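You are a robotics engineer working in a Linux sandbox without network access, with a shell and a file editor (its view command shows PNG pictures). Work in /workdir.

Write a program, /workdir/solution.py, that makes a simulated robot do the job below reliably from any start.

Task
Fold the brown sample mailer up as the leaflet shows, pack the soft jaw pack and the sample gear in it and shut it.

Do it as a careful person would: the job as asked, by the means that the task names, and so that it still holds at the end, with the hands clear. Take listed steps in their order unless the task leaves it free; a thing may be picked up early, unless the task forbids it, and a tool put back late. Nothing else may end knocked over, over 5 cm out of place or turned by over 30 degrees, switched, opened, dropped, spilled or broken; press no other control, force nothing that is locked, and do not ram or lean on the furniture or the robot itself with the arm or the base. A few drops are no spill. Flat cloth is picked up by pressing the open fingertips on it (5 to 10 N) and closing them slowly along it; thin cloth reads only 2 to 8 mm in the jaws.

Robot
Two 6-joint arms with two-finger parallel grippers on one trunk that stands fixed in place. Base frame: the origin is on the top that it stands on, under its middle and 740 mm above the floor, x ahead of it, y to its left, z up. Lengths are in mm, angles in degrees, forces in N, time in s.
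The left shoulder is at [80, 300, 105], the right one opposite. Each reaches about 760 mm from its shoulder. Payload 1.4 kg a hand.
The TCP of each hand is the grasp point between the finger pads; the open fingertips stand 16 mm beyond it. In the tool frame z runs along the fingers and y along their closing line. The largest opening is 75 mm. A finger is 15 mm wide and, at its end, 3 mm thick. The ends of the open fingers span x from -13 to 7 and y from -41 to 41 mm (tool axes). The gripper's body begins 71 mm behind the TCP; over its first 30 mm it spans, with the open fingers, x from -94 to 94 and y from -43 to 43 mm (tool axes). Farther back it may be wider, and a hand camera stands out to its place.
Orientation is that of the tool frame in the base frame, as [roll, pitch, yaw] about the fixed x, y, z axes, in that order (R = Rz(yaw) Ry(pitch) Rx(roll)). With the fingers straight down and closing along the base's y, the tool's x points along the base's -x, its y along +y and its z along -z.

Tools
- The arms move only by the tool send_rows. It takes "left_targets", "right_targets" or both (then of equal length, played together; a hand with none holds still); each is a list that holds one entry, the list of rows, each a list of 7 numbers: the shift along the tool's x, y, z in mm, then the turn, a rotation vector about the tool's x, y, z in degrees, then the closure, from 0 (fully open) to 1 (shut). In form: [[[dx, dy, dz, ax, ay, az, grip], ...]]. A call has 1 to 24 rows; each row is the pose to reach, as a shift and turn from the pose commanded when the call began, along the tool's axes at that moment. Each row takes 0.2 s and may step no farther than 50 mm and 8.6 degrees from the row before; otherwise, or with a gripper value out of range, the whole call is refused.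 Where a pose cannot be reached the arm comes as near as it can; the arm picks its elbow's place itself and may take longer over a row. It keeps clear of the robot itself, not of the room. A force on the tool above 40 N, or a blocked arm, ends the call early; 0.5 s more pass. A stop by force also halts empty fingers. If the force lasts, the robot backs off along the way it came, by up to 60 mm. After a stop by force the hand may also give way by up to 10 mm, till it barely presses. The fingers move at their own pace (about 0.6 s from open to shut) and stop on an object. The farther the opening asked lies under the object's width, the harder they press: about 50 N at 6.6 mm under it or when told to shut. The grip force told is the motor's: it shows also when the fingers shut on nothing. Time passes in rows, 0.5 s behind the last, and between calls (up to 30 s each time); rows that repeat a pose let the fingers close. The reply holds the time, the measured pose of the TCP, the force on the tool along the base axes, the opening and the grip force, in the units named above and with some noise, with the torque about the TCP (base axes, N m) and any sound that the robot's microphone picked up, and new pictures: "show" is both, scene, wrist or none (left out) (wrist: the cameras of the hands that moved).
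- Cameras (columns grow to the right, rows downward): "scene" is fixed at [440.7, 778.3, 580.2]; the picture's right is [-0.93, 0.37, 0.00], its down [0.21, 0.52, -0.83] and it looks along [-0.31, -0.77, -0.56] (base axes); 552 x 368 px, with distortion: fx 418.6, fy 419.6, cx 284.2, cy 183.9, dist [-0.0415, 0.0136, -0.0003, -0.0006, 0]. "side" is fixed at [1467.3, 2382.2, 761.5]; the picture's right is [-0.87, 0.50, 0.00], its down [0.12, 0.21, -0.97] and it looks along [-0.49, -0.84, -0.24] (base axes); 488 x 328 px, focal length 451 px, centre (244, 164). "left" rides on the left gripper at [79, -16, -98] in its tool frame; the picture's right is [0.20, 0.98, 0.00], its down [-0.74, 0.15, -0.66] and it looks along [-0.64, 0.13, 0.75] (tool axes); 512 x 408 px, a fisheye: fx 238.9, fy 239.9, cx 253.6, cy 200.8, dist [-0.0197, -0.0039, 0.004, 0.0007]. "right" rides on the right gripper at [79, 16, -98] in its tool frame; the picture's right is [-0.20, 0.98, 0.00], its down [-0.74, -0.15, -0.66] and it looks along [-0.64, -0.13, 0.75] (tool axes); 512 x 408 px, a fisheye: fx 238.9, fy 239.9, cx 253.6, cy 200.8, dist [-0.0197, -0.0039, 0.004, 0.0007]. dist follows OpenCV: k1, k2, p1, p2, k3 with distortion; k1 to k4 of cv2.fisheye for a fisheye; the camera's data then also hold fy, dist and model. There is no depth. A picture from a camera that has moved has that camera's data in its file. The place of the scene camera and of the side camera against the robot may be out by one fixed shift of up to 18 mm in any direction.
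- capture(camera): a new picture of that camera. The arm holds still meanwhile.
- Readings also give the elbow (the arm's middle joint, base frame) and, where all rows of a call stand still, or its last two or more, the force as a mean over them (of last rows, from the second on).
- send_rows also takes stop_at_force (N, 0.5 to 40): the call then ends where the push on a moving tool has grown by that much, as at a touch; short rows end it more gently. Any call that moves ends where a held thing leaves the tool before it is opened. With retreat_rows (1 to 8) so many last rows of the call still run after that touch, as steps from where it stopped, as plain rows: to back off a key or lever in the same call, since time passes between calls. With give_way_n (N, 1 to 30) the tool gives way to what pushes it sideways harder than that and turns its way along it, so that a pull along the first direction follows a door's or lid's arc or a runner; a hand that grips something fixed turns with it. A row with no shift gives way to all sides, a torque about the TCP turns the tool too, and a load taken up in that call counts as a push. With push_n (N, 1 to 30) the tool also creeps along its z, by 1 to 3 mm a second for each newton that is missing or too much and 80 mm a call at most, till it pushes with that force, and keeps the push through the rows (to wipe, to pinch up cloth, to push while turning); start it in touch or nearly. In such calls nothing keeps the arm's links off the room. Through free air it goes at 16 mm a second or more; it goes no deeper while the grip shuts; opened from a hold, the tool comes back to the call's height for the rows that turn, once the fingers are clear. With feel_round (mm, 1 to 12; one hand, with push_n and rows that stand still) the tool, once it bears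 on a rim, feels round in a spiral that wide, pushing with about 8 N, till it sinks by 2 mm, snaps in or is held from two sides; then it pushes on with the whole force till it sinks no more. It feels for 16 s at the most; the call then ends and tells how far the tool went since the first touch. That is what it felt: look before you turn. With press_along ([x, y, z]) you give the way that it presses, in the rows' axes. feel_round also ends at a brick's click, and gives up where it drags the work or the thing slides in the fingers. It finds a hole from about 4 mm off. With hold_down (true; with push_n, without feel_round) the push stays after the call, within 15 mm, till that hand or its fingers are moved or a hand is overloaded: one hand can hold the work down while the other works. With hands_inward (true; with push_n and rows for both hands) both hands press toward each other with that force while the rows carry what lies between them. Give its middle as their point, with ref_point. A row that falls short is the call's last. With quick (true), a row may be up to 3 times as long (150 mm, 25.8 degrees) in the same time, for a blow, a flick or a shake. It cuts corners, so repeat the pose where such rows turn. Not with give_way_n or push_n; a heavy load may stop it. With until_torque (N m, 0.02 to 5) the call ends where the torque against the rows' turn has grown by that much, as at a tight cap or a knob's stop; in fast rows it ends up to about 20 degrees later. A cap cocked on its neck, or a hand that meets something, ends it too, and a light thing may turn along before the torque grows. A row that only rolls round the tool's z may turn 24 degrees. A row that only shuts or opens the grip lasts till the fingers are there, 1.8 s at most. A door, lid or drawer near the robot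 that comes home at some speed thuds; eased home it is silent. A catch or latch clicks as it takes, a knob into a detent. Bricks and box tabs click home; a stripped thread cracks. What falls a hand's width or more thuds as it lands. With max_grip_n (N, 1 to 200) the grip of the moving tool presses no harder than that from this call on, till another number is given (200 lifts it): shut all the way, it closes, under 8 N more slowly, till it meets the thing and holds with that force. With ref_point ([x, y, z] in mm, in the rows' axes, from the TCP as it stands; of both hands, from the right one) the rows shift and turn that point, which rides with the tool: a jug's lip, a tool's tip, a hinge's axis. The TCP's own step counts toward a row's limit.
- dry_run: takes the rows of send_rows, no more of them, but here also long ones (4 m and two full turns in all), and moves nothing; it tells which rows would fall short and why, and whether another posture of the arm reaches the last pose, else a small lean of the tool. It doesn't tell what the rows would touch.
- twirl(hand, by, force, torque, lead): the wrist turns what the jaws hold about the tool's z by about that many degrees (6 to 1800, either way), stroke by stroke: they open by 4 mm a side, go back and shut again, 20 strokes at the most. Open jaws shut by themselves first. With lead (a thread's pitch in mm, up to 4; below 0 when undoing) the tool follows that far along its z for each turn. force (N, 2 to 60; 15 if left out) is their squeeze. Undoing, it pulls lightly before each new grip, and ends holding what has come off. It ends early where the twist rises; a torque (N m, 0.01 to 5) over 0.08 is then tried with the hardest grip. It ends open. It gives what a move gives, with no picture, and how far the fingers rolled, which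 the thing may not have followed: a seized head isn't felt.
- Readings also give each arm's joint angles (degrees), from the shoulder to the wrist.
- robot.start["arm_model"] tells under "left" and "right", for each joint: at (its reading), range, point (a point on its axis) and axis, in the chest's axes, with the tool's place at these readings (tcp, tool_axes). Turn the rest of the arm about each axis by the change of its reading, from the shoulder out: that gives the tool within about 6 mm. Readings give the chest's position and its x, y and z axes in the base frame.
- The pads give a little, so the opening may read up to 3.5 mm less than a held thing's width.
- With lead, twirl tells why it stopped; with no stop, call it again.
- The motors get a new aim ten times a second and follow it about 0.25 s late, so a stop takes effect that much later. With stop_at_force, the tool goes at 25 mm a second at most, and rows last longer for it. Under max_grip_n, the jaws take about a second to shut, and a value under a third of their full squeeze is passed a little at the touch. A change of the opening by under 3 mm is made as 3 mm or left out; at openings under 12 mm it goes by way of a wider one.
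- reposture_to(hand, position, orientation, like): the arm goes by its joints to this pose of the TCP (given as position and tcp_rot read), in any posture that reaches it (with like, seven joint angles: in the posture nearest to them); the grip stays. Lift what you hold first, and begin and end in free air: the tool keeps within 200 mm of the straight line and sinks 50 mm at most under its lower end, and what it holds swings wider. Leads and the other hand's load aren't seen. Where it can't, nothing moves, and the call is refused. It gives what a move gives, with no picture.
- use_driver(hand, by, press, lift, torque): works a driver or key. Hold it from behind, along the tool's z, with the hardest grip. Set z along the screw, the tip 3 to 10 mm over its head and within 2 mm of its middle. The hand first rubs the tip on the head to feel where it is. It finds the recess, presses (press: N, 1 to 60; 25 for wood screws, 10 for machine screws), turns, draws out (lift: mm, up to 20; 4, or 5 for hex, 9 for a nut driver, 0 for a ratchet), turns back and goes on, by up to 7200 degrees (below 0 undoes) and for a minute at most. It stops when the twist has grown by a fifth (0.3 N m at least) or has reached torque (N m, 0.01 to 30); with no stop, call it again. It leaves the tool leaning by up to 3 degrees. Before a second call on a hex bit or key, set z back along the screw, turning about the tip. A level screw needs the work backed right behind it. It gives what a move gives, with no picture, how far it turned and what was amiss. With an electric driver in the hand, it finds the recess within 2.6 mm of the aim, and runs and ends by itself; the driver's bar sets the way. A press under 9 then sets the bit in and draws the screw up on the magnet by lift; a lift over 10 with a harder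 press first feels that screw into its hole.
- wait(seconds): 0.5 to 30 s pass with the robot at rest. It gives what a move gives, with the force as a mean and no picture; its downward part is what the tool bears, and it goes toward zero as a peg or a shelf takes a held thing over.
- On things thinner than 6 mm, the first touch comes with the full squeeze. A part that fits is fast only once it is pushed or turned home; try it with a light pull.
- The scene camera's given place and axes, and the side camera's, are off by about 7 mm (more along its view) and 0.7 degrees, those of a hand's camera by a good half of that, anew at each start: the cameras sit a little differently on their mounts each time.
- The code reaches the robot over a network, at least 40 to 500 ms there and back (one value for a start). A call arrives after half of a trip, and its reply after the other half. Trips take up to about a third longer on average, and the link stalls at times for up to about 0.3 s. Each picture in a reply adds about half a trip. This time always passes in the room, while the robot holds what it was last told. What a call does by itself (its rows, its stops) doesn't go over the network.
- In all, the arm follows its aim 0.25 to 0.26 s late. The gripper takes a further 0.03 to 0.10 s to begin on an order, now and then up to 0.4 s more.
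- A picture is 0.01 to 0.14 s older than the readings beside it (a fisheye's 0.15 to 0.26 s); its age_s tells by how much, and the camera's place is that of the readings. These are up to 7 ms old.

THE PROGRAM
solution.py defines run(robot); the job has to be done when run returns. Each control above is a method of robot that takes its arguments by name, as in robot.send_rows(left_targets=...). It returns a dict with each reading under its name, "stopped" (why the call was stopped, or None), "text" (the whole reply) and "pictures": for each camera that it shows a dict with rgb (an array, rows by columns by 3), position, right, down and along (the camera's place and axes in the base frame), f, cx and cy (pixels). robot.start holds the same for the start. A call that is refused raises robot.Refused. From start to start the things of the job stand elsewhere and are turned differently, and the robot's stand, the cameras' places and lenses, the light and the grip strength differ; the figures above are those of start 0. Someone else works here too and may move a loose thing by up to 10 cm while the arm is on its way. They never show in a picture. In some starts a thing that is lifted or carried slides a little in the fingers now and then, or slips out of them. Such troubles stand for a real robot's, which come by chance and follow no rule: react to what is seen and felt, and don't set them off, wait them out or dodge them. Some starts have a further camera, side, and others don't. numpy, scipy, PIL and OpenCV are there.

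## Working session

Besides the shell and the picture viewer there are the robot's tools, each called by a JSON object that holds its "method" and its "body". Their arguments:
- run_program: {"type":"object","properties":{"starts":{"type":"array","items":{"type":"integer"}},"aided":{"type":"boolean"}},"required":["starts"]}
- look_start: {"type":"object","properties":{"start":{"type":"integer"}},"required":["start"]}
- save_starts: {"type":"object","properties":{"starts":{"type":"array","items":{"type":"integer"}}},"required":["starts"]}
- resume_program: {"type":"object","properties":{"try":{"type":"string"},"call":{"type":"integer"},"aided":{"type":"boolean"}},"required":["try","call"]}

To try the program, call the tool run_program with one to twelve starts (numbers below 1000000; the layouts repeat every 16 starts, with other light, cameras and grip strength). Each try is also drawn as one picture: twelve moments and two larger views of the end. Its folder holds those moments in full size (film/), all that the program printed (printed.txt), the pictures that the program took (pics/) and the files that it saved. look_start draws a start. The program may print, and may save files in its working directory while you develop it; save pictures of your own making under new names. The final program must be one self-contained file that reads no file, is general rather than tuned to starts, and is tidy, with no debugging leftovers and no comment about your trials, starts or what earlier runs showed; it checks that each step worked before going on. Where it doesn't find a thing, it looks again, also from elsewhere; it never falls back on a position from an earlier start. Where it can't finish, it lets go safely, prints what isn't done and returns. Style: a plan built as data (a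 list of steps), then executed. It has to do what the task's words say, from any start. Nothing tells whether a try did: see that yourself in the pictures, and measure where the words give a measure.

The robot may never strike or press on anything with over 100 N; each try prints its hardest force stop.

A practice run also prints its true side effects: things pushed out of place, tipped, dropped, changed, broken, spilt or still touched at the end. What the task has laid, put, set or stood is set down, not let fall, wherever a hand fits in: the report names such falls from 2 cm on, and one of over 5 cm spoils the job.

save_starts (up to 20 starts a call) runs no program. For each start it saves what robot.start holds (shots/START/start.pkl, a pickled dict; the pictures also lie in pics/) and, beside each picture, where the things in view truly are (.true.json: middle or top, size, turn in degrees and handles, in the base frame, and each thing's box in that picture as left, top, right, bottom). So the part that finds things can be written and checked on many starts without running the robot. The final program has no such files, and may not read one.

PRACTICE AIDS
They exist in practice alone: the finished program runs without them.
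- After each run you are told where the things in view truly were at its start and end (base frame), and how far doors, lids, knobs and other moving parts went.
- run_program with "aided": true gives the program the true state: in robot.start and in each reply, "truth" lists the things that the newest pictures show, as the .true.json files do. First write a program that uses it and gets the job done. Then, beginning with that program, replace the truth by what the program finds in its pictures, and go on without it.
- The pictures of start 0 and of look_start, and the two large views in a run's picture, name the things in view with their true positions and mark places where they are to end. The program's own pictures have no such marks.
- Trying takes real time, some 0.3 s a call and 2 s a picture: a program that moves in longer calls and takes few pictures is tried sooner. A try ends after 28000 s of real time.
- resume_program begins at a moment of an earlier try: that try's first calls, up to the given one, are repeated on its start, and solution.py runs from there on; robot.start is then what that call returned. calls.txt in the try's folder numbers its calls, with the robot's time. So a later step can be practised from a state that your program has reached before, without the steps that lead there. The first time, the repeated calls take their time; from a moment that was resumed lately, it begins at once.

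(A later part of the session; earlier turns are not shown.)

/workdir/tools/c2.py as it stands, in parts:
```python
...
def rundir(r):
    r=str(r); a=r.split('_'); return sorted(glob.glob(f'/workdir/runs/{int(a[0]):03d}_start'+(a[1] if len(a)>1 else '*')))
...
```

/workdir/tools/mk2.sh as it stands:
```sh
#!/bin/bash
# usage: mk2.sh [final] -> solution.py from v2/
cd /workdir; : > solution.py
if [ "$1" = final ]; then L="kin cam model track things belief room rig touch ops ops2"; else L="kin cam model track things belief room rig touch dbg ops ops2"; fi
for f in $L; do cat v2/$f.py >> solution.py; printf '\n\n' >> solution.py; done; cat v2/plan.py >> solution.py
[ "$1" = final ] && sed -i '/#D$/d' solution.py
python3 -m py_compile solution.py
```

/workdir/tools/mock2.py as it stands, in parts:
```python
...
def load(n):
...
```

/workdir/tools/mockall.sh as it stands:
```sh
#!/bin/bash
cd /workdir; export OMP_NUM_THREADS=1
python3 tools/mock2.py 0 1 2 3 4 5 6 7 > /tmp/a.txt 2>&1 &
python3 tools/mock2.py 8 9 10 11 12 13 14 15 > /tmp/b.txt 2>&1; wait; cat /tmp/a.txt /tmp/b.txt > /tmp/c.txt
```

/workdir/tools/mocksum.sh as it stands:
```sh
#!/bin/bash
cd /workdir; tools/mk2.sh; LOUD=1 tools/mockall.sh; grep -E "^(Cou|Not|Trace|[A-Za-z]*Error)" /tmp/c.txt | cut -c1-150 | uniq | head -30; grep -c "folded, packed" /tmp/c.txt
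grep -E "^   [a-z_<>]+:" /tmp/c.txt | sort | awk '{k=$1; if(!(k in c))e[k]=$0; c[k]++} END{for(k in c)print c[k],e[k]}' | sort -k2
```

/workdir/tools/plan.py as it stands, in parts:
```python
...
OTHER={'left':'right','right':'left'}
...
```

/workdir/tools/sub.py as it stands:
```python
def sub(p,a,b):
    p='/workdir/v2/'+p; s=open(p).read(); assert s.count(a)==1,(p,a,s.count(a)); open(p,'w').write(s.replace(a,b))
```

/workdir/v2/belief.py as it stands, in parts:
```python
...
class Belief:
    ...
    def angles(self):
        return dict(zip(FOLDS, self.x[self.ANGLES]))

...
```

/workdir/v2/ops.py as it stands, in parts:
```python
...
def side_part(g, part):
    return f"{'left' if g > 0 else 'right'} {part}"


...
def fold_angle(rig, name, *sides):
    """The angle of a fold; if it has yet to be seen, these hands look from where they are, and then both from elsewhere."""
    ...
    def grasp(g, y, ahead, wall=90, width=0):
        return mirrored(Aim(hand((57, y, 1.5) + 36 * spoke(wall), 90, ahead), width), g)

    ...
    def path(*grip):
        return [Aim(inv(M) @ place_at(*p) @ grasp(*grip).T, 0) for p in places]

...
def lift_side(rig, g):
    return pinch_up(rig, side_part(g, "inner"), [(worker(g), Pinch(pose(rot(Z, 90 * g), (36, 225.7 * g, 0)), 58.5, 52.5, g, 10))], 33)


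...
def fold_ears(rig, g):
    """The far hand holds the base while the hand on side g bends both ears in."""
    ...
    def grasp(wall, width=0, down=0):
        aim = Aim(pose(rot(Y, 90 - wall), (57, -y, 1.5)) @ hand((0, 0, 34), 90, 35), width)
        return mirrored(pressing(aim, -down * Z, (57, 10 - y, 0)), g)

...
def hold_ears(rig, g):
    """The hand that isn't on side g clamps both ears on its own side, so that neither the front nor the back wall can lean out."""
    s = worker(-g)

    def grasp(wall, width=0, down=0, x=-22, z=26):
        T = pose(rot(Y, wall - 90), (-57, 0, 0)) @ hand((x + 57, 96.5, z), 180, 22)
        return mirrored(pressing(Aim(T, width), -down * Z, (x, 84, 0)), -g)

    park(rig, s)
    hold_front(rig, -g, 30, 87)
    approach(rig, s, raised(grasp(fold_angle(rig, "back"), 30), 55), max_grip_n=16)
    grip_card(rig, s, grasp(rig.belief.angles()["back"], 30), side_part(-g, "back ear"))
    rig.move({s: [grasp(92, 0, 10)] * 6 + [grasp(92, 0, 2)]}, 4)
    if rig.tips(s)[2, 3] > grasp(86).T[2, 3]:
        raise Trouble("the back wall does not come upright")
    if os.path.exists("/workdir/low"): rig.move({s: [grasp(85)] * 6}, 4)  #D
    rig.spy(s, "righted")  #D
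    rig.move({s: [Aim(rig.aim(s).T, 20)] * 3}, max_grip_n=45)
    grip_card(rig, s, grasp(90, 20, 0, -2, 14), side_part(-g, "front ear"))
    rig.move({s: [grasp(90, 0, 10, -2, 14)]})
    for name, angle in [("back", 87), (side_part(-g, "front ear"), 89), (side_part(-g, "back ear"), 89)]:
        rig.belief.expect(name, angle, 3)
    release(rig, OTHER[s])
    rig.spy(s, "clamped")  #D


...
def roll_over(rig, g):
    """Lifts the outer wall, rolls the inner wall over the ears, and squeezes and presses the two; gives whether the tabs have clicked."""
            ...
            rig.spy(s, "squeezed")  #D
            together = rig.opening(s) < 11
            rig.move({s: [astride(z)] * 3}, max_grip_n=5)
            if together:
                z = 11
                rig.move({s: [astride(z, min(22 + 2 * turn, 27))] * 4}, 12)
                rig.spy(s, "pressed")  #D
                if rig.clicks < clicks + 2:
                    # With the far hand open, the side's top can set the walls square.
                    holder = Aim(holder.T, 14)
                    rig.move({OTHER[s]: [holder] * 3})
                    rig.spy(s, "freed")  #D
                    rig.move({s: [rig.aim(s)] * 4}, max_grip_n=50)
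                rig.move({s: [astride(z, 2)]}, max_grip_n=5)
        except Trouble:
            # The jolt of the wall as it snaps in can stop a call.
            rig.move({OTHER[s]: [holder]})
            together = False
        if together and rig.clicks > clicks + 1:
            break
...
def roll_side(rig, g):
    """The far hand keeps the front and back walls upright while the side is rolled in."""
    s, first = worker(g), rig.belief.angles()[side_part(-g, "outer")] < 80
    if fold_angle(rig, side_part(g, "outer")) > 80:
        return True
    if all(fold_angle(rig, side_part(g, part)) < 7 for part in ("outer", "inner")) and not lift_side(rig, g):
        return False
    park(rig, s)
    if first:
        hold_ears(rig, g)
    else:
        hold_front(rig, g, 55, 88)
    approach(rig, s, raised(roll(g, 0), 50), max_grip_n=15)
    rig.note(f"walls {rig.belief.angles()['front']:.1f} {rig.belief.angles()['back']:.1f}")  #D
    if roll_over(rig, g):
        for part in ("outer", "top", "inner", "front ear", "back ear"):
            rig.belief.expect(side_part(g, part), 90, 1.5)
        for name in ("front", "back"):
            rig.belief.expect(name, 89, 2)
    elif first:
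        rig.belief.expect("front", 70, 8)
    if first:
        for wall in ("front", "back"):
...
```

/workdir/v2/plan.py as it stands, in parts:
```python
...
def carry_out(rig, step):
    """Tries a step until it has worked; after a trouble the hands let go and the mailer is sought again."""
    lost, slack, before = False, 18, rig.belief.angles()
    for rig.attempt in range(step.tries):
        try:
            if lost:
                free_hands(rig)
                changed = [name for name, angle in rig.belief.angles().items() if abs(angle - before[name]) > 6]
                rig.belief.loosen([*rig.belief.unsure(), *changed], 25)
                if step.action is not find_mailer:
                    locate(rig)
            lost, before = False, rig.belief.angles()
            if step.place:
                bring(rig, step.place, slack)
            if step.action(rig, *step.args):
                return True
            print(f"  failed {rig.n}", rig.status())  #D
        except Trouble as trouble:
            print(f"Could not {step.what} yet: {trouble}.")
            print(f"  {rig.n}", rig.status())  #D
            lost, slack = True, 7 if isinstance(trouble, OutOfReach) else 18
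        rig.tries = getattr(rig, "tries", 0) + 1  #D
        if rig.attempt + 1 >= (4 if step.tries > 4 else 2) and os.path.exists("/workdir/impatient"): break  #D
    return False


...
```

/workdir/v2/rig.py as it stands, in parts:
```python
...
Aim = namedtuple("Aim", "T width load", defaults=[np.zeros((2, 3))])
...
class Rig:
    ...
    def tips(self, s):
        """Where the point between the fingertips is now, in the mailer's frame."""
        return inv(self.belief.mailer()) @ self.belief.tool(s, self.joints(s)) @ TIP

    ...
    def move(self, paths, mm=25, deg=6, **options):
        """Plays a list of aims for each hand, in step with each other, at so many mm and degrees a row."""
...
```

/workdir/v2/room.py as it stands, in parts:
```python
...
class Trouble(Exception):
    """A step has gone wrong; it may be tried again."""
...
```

```bash
cd /workdir; head -14 runs/080_start12/printed.txt | cut -c1-200; cat > /tmp/a.py <<'E'
exec(open('/workdir/tools/c2.py').read())
L=pickle.load(open(rundir(sys.argv[1])[0]+'/log.pkl','rb'))
for l in L:
    f=l['fresh']
    if f and int(sys.argv[2])<=l['n']<=int(sys.argv[3]):
        print(l['n'],*[f"{''.join(w[0] for w in k.split())}={f[k]['now']:.1f}" for k in ('front','back','lid','right outer','right top','right inner','right front ear','right back ear','left front ear','left back ear') if k in f], f['M'].get('tilt') if 'M' in f else '')
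E
python3 /tmp/a.py 80_12 260 420
```

```text
  failed 334 front=70[70?] back=88 tuck=9 lfe=82[87] lbe=75[87] ro=90[50] rt=40[35] ri=66[60?] 
   262 righted r(-23,95,20) e(-2,-2,-5) w2.6 front=88 back=92 lbe=90 
   268 clamped r(1,96,12) e(3,-0,-2) w2.3  walls 89.1 90.8 
   273 roll5 l(27,-104,71) e(0,-1,-1) w60.6 lfe=90 ro=90 rt=6 ri=21 
   275 roll9 l(-36,-83,25) e(-2,12,4) w27.0 rt=64 ri=98 rfe=93 
   277 squeezed l(-36,-91,23) e(-2,4,3) w8.4 ri=115 rfe=90 rbe=90 
   280 pressed l(-31,-95,9) e(3,-0,-2) w9.3 rt=69 ri=111 
   282 freed l(-31,-95,9) e(3,-0,-2) w9.3 lfe=87 lbe=88 
   286 squeezed l(-36,-92,17) e(-2,3,6) w8.4  
   289 pressed l(-32,-95,9) e(2,-0,-2) w9.3  
   291 freed l(-32,-95,9) e(2,-0,-2) w9.3  
   295 squeezed l(-37,-92,17) e(-3,3,6) w8.4  
   298 pressed l(-32,-96,9) e(2,-1,-2) w9.3  
   300 freed l(-32,-96,9) e(2,-1,-2) w9.3  
262 f=87.5 b=92.4 l=-27.1 ro=0.4 rfe=88.5 rbe=92.8 lfe=87.2 lbe=90.0 0
268 f=87.4 b=91.8 ro=0.4 rfe=88.5 rbe=92.8 lfe=89.2 lbe=89.2 0
270 f=87.5 b=91.8 l=-27.1 ro=0.4 rt=-1.1 ri=11.3 lfe=89.2 lbe=89.2 0
273 f=87.5 ro=90.4 rt=6.5 ri=21.2 rfe=90.0 rbe=92.8 lfe=90.0 lbe=89.7 0
275 b=91.5 ro=90.5 rt=63.5 ri=97.6 rfe=93.4 rbe=93.6 lfe=90.1 lbe=90.4 0
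277 b=91.4 ro=90.2 rt=64.5 ri=115.4 rfe=89.7 rbe=89.7 lfe=90.1 lbe=90.4 0
280 b=91.4 ro=90.0 rt=68.7 ri=111.3 rfe=89.6 rbe=89.6 lfe=89.9 lbe=90.2 0
282 f=87.3 b=91.4 ro=90.0 rt=69.5 ri=110.5 rfe=89.6 rbe=89.6 lfe=87.3 lbe=88.0 0
286 f=87.2 b=91.4 ro=90.0 rt=69.3 ri=110.8 rfe=89.5 rbe=89.6 lfe=87.3 lbe=88.0 0
289 f=87.1 b=91.4 ro=90.0 rt=69.4 ri=110.7 rfe=89.6 rbe=89.6 lfe=87.3 lbe=88.0 0
291 f=87.1 b=91.4 ro=90.0 rt=69.4 ri=110.6 rfe=89.6 rbe=89.6 lfe=87.3 lbe=88.0 0
295 f=87.0 b=91.4 ro=90.0 rt=69.3 ri=110.8 rfe=89.5 rbe=89.6 lfe=87.3 lbe=88.0 0
298 f=86.9 b=91.4 ro=90.0 rt=69.4 ri=110.6 rfe=89.6 rbe=89.6 lfe=87.3 lbe=88.0 0
300 f=86.8 b=91.4 ro=90.0 rt=69.5 ri=110.5 rfe=89.6 rbe=89.6 lfe=87.3 lbe=88.0 0
304 f=86.7 b=91.4 ro=90.0 rt=69.3 ri=110.8 rfe=89.5 rbe=89.5 lfe=87.3 lbe=88.0 0
307 f=86.6 b=91.4 ro=90.0 rt=69.4 ri=110.6 rfe=89.6 rbe=89.6 lfe=87.3 lbe=88.0 0
309 f=86.6 b=91.4 ro=90.0 rt=69.5 ri=110.5 rfe=89.6 rbe=89.6 lfe=87.3 lbe=88.0 0
313 f=86.5 b=91.4 ro=90.0 rt=69.2 ri=110.9 rfe=89.5 rbe=89.6 lfe=87.3 lbe=88.0 0
316 f=86.4 b=91.4 ro=90.0 rt=69.4 ri=110.7 rfe=89.6 rbe=89.6 lfe=87.3 lbe=88.0 1
318 f=86.4 b=91.4 ro=90.0 rt=69.4 ri=110.6 rfe=89.6 rbe=89.6 lfe=87.2 lbe=88.0 1
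322 f=86.3 b=91.4 ro=90.0 rt=69.1 ri=111.0 rfe=89.6 rbe=89.6 lfe=87.2 lbe=88.0 0
325 f=86.2 b=91.4 ro=90.0 rt=69.3 ri=110.7 rfe=89.6 rbe=89.6 lfe=87.2 lbe=88.0 0
327 f=86.1 b=91.4 ro=90.0 rt=69.4 ri=110.6 rfe=89.6 rbe=89.6 lfe=87.2 lbe=88.0 0
334 f=70.3 b=87.9 l=-27.2 rt=39.9 ri=65.7 lfe=82.1 lbe=74.8 0
336 ro=51.5 rt=39.9 ri=65.7 rfe=85.5 rbe=89.5 lbe=74.8 0
339 f=70.3 b=87.9 l=-27.2 ro=51.5 rt=39.9 ri=65.7 rfe=85.5 rbe=89.5 lfe=82.1 0
344 f=87.3 l=-27.1 ro=51.2 rt=39.9 ri=65.6 rfe=85.5 rbe=89.5 lfe=82.1 lbe=74.8 0
348 f=87.3 b=91.0 ro=51.2 ri=65.6 rfe=85.5 rbe=89.5 lfe=82.1 lbe=89.9 0
354 f=87.4 b=91.0 ro=51.2 rt=39.9 ri=65.6 rfe=85.5 lfe=89.9 lbe=89.8 0
357 f=87.4 b=91.0 l=-27.0 ro=51.2 rt=39.9 ri=65.5 lfe=89.9 lbe=89.8 0
360 f=87.4 b=91.0 ro=63.5 rt=39.8 ri=65.4 rfe=86.4 rbe=89.5 lfe=89.8 lbe=89.8 0
362 f=88.9 ro=84.6 rt=7.9 ri=111.7 rfe=108.4 rbe=89.5 lfe=83.9 lbe=85.6 0
364 f=90.0 ro=88.9 rt=0.0 ri=120.9 rfe=111.7 rbe=89.5 lfe=83.3 lbe=84.8 0
368 f=89.7 b=91.5 ro=90.5 rt=57.2 ri=122.2 rfe=89.9 rbe=89.9 lfe=87.7 lbe=88.2 0
371 f=89.7 b=91.4 ro=90.4 rt=59.6 ri=119.8 rfe=90.0 rbe=90.0 lfe=87.3 lbe=87.9 0
373 f=89.6 b=91.4 ro=90.4 rt=60.1 ri=119.4 rfe=90.0 rbe=90.0 lfe=90.2 lbe=88.1 0
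377 f=88.0 b=91.4 ro=90.4 rt=60.8 ri=118.8 rfe=89.9 rbe=89.9 lfe=87.3 lbe=88.0 1
380 f=87.8 b=91.4 ro=90.4 rt=60.8 ri=118.8 rfe=90.0 rbe=90.0 lfe=87.3 lbe=88.0 0
382 f=87.7 b=91.4 ro=90.4 rt=60.9 ri=118.7 rfe=90.0 rbe=90.0 lfe=87.3 lbe=88.0 0
386 f=85.6 b=91.3 ro=90.3 rt=61.6 ri=118.1 rfe=89.8 rbe=89.8 lfe=87.2 lbe=88.0 0
389 f=85.4 b=91.3 ro=90.4 rt=61.5 ri=118.2 rfe=89.9 rbe=89.9 lfe=87.2 lbe=88.0 0
391 f=85.4 b=91.3 ro=90.4 rt=61.5 ri=118.2 rfe=89.9 rbe=89.9 lfe=87.2 lbe=88.0 0
395 f=85.4 b=91.3 ro=90.3 rt=61.5 ri=118.2 rfe=89.8 rbe=89.8 lfe=87.2 lbe=88.0 0
398 f=85.3 b=91.3 ro=90.4 rt=61.3 ri=118.3 rfe=90.0 rbe=89.9 lfe=87.2 lbe=87.9 0
400 f=85.3 b=91.3 ro=90.4 rt=61.3 ri=118.3 rfe=90.0 rbe=89.9 lfe=87.2 lbe=87.9 0
404 f=85.3 b=91.3 ro=90.3 rt=61.3 ri=118.4 rfe=89.8 rbe=89.8 lfe=87.2 lbe=87.9 0
407 f=85.3 b=91.3 ro=90.4 rt=61.2 ri=118.4 rfe=90.0 rbe=89.9 lfe=87.2 lbe=87.9 0
409 f=85.3 b=91.3 ro=90.4 rt=61.2 ri=118.4 rfe=90.0 rbe=89.9 lfe=87.2 lbe=87.9 0
416 f=70.3 b=84.4 l=-26.9 rt=31.9 ri=71.6 lfe=72.0 lbe=86.2 0
418 ro=51.8 rt=31.9 ri=71.6 rfe=86.6 rbe=89.9 lfe=72.0 0
419 ro=51.8 rt=31.9 ri=71.6 rfe=86.6 rbe=89.9 lfe=72.0 0
```

```bash
cd /workdir; python3 - <<'E'
exec(open('tools/sub.py').read())
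sub('ops.py', '''    rig.move({s: [grasp(92, 0, 10)] * 6 + [grasp(92, 0, 2)]}, 4)
    if rig.tips(s)[2, 3] > grasp(86).T[2, 3]:
        raise Trouble("the back wall does not come upright")
    if os.path.exists("/workdir/low"): rig.move({s: [grasp(85)] * 6}, 4)  #D
''', '''    if rig.belief.angles()["back"] > 89.5:
        rig.move({s: [grasp(rig.belief.angles()["back"] - 1.5 - rig.attempt / 2)] * 6}, 4)
    else:
        rig.move({s: [grasp(92, 0, 10)] * 6 + [grasp(92, 0, 2)]}, 4)
        if rig.tips(s)[2, 3] > grasp(86).T[2, 3]:
            raise Trouble("the back wall does not come upright")
    if os.path.exists("/workdir/low"): rig.move({s: [grasp(85)] * 6}, 4)  #D
''')
sub('ops.py', '''                    # With the far hand open, the side's top can set the walls square.
                    holder = Aim(holder.T, 14)
                    rig.move({OTHER[s]: [holder] * 3})
''', '''                    # With the far hand's grip relaxed, the side's top can set the walls square.
                    holder = Aim(holder.T, 0)
                    rig.move({OTHER[s]: [holder] * 3}, max_grip_n=4)
''')
sub('ops.py', '''    if roll_over(rig, g):''', '''    if (not first or rig.belief.angles()["back"] < 90.4) and roll_over(rig, g):''')
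sub('ops.py', '''"""The far hand keeps the front and back walls upright while the side is rolled in."""''', '''"""The far hand keeps the front and back walls upright, but not so far in that the side's top would land on them, while the side is rolled."""''')
sub('ops.py', '''    if all(fold_angle(rig, side_part(g, part)) < 7 for part in ("outer", "inner")) and not lift_side(rig, g):
        return False
''', '''    if fold_angle(rig, side_part(g, "outer")) < 7:
        if fold_angle(rig, side_part(g, "inner")) < 7 and not lift_side(rig, g):
            return False
        if min(fold_angle(rig, side_part(g, wall + " ear")) for wall in ("front", "back")) < 79 and not fold_ears(rig, g):
            return False
''')
sub('plan.py', '''        if rig.attempt + 1 >= (4 if step.tries > 4 else 2) and os.path.exists("/workdir/impatient"): break  #D''',
 '''        if os.path.exists("/workdir/impatient") and rig.attempt + 1 >= int(open("/workdir/impatient").read() or (5 if step.tries > 6 else 3)): break  #D''')
E
tools/mk2.sh; echo 2 > impatient
```

```text
(no output)
```

{"method": "resume_program", "body": {"try": "077_start12", "call": 249, "aided": true}}

```text
start 12: the program ran to its end; ended at 696 s after 61 calls; force stops 0; side effects: none; picture: runs/081_start12/film.png
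truly, at the start (base frame, mm): brown sample mailer middle [242.0, 49.0, 2.0], turned 63.0 degrees; soft jaw pack middle [238.0, 337.0, 10.0], turned 59.0 degrees; brown sample mailer inside top [239.0, 51.0, 3.0], turned 63.0 degrees; sample gear middle [55.0, -159.0, 9.0], turned -108.0 degrees; brown sample mailer right inner wall middle [330.0, 225.0, 2.0], turned to 0.0 degrees (shut 90.0, open 0.0); brown sample mailer right wall top middle [315.0, 195.0, 2.0], turned to 0.0 degrees (shut 90.0, open 0.0); brown sample mailer right outer wall middle [300.0, 165.0, 2.0], turned to -0.0 degrees (shut 90.0, open 0.0); brown sample mailer right front ear middle [372.0, 118.0, 2.0], turned to -0.0 degrees (shut 90.0, open 0.0); thumb nut middle [265.0, -438.0, 7.0], turned 90.0 degrees; brown sample mailer right back ear middle [219.0, 195.0, 2.0], turned to 0.0 degrees (shut 90.0, open 0.0); thumb nut middle [200.0, -438.0, 7.0], turned 90.0 degrees; brown sample mailer left front ear middle [265.0, -96.0, 2.0], turned to -0.0 degrees (shut 90.0, open 0.0); brown sample mailer right lid wing middle [136.0, 224.0, 2.0], turned to 0.0 degrees (shut 90.0, open 0.0); saddle clamp middle [205.0, -518.0, 8.0], turned 97.0 degrees; brown sample mailer front wall middle [320.0, 10.0, 2.0], turned to 0.0 degrees (shut 90.0, open 0.0); brown sample mailer left inner wall middle [155.0, -126.0, 2.0], turned to 0.0 degrees (shut 90.0, open 0.0)
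truly, at the end (base frame, mm): brown sample mailer middle [289.0, 3.0, 2.0], turned -92.0 degrees; soft jaw pack middle [319.0, 370.0, 10.0], turned -1.0 degrees; brown sample mailer inside top [293.0, 3.0, 3.0], turned -92.0 degrees; sample gear middle [305.0, -386.0, 9.0], turned -108.0 degrees; brown sample mailer right front ear middle [253.0, -91.0, 32.0], turned to 87.4 degrees (shut 90.0, open 0.0); brown sample mailer right back ear middle [318.0, -94.0, 32.0], turned to 88.1 degrees (shut 90.0, open 0.0); brown sample mailer right outer wall middle [284.0, -126.0, 2.0], turned to 0.5 degrees (shut 90.0, open 0.0); brown sample mailer front wall middle [231.0, 5.0, 32.0], turned to 87.8 degrees (shut 90.0, open 0.0); brown sample mailer right lid wing middle [371.0, -110.0, 111.0], turned to 0.1 degrees (shut 90.0, open 0.0); brown sample mailer right wall top middle [283.0, -159.0, 2.0], turned to -0.7 degrees (shut 90.0, open 0.0); brown sample mailer right inner wall middle [281.0, -192.0, 9.0], turned to 13.0 degrees (shut 90.0, open 0.0); brown sample mailer back wall middle [347.0, 1.0, 32.0], turned to 87.5 degrees (shut 90.0, open 0.0); brown sample mailer lid middle [375.0, 0.0, 110.0], turned to -26.9 degrees (shut 90.0, open 0.0); brown sample mailer left wall top middle [293.0, 98.0, 63.0], turned to 84.4 degrees (shut 90.0, open 0.0); brown sample mailer left inner wall middle [293.0, 95.0, 33.0], turned to 94.9 degrees (shut 90.0, open 0.0); brown sample mailer tuck flap middle [410.0, -1.0, 184.0], turned to 12.7 degrees (shut 90.0, open 0.0)
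truly, parts that move: brown sample mailer right inner wall turns from 90 (shut) to 0 (open) degrees: 0 at the start, 0 to 13 on the way, 13 at the end; brown sample mailer right wall top turns from 90 (shut) to 0 (open) degrees: 0 at the start, -0.8 to 0 on the way, -0.7 at the end; brown sample mailer right outer wall turns from 90 (shut) to 0 (open) degrees: -0 at the start, -0 to 0.7 on the way, 0.5 at the end; brown sample mailer right front ear turns from 90 (shut) to 0 (open) degrees: -0 at the start, -0 to 90.8 on the way, 87.4 at the end; brown sample mailer right back ear turns from 90 (shut) to 0 (open) degrees: 0 at the start, 0 to 90.5 on the way, 88.1 at the end; brown sample mailer left front ear turns from 90 (shut) to 0 (open) degrees: -0 at the start, -0 to 89.5 on the way, 89.5 at the end; brown sample mailer right lid wing turns from 90 (shut) to 0 (open) degrees: 0 at the start, 0 to 0.1 on the way, 0.1 at the end; brown sample mailer front wall turns from 90 (shut) to 0 (open) degrees: 0 at the start, 0 to 88.4 on the way, 87.8 at the end
  failed 273 front=70[70?] tuck=13 lfe=87 
   262 righted r(-22,95,20) e(-1,-2,-5) w2.6 front=88 back=92 lbe=90 
   268 clamped r(-1,95,13) e(1,-1,-1) w2.3 lfe=90 walls 88.3 91.3
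11@310 front=88 lfe=87 rt=84[90] ri=95[90] 
   286 righted r(-21,96,24) e(1,-0,-3) w2.6 front=88 back=86 
   292 clamped r(-1,98,11) e(1,1,-3) w2.3  walls 86.7 85.9 
   297 roll5 l(28,-104,71) e(1,-1,-0) w60.9 lfe=91 ro=90 rt=6 ri=21 
   299 roll9 l(-34,-85,22) e(-0,10,1) w24.4 rt=97 ri=64 rbe=89 
   301 squeezed l(-36,-91,24) e(-2,4,4) w8.7 rt=73 ri=107 303!heard: click, click 
   304 pressed l(-31,-94,8) e(3,1,-3) w9.3 rt=84 ri=96
real 354s cpu 6s
```

```bash
cd /workdir && ls && wc -l v2/*.py && rm -f resume.txt stop.txt && mv impatient /tmp/impatient.bak && time tools/mocksum.sh 2>&1 | tail -40
```

```text
__pycache__
impatient
pics
resume.txt
runs
shots
solution.py
src
src_v1
start0
stop.txt
tools
v2
  127 v2/belief.py
   56 v2/cam.py
   97 v2/dbg.py
  113 v2/kin.py
   93 v2/model.py
  483 v2/ops.py
  307 v2/ops2.py
   40 v2/p1.py
   87 v2/plan.py
  212 v2/rig.py
  105 v2/room.py
   52 v2/things.py
   21 v2/touch.py
  165 v2/track.py
 1958 total
16
16    bring>carry:1210 {'lq6': 7}
16    bring>carry:1214 {'lq6': 6}
18    go_watch>travel:834 {'lq4': 4}
15    roll_side>roll_over:1477 {'rbody': (1, 3)}
15    roll_side>roll_over:1478 {'rbody': (-1, 3)}
real	1m34.557s
user	2m56.902s
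sys	0m10.043s
```

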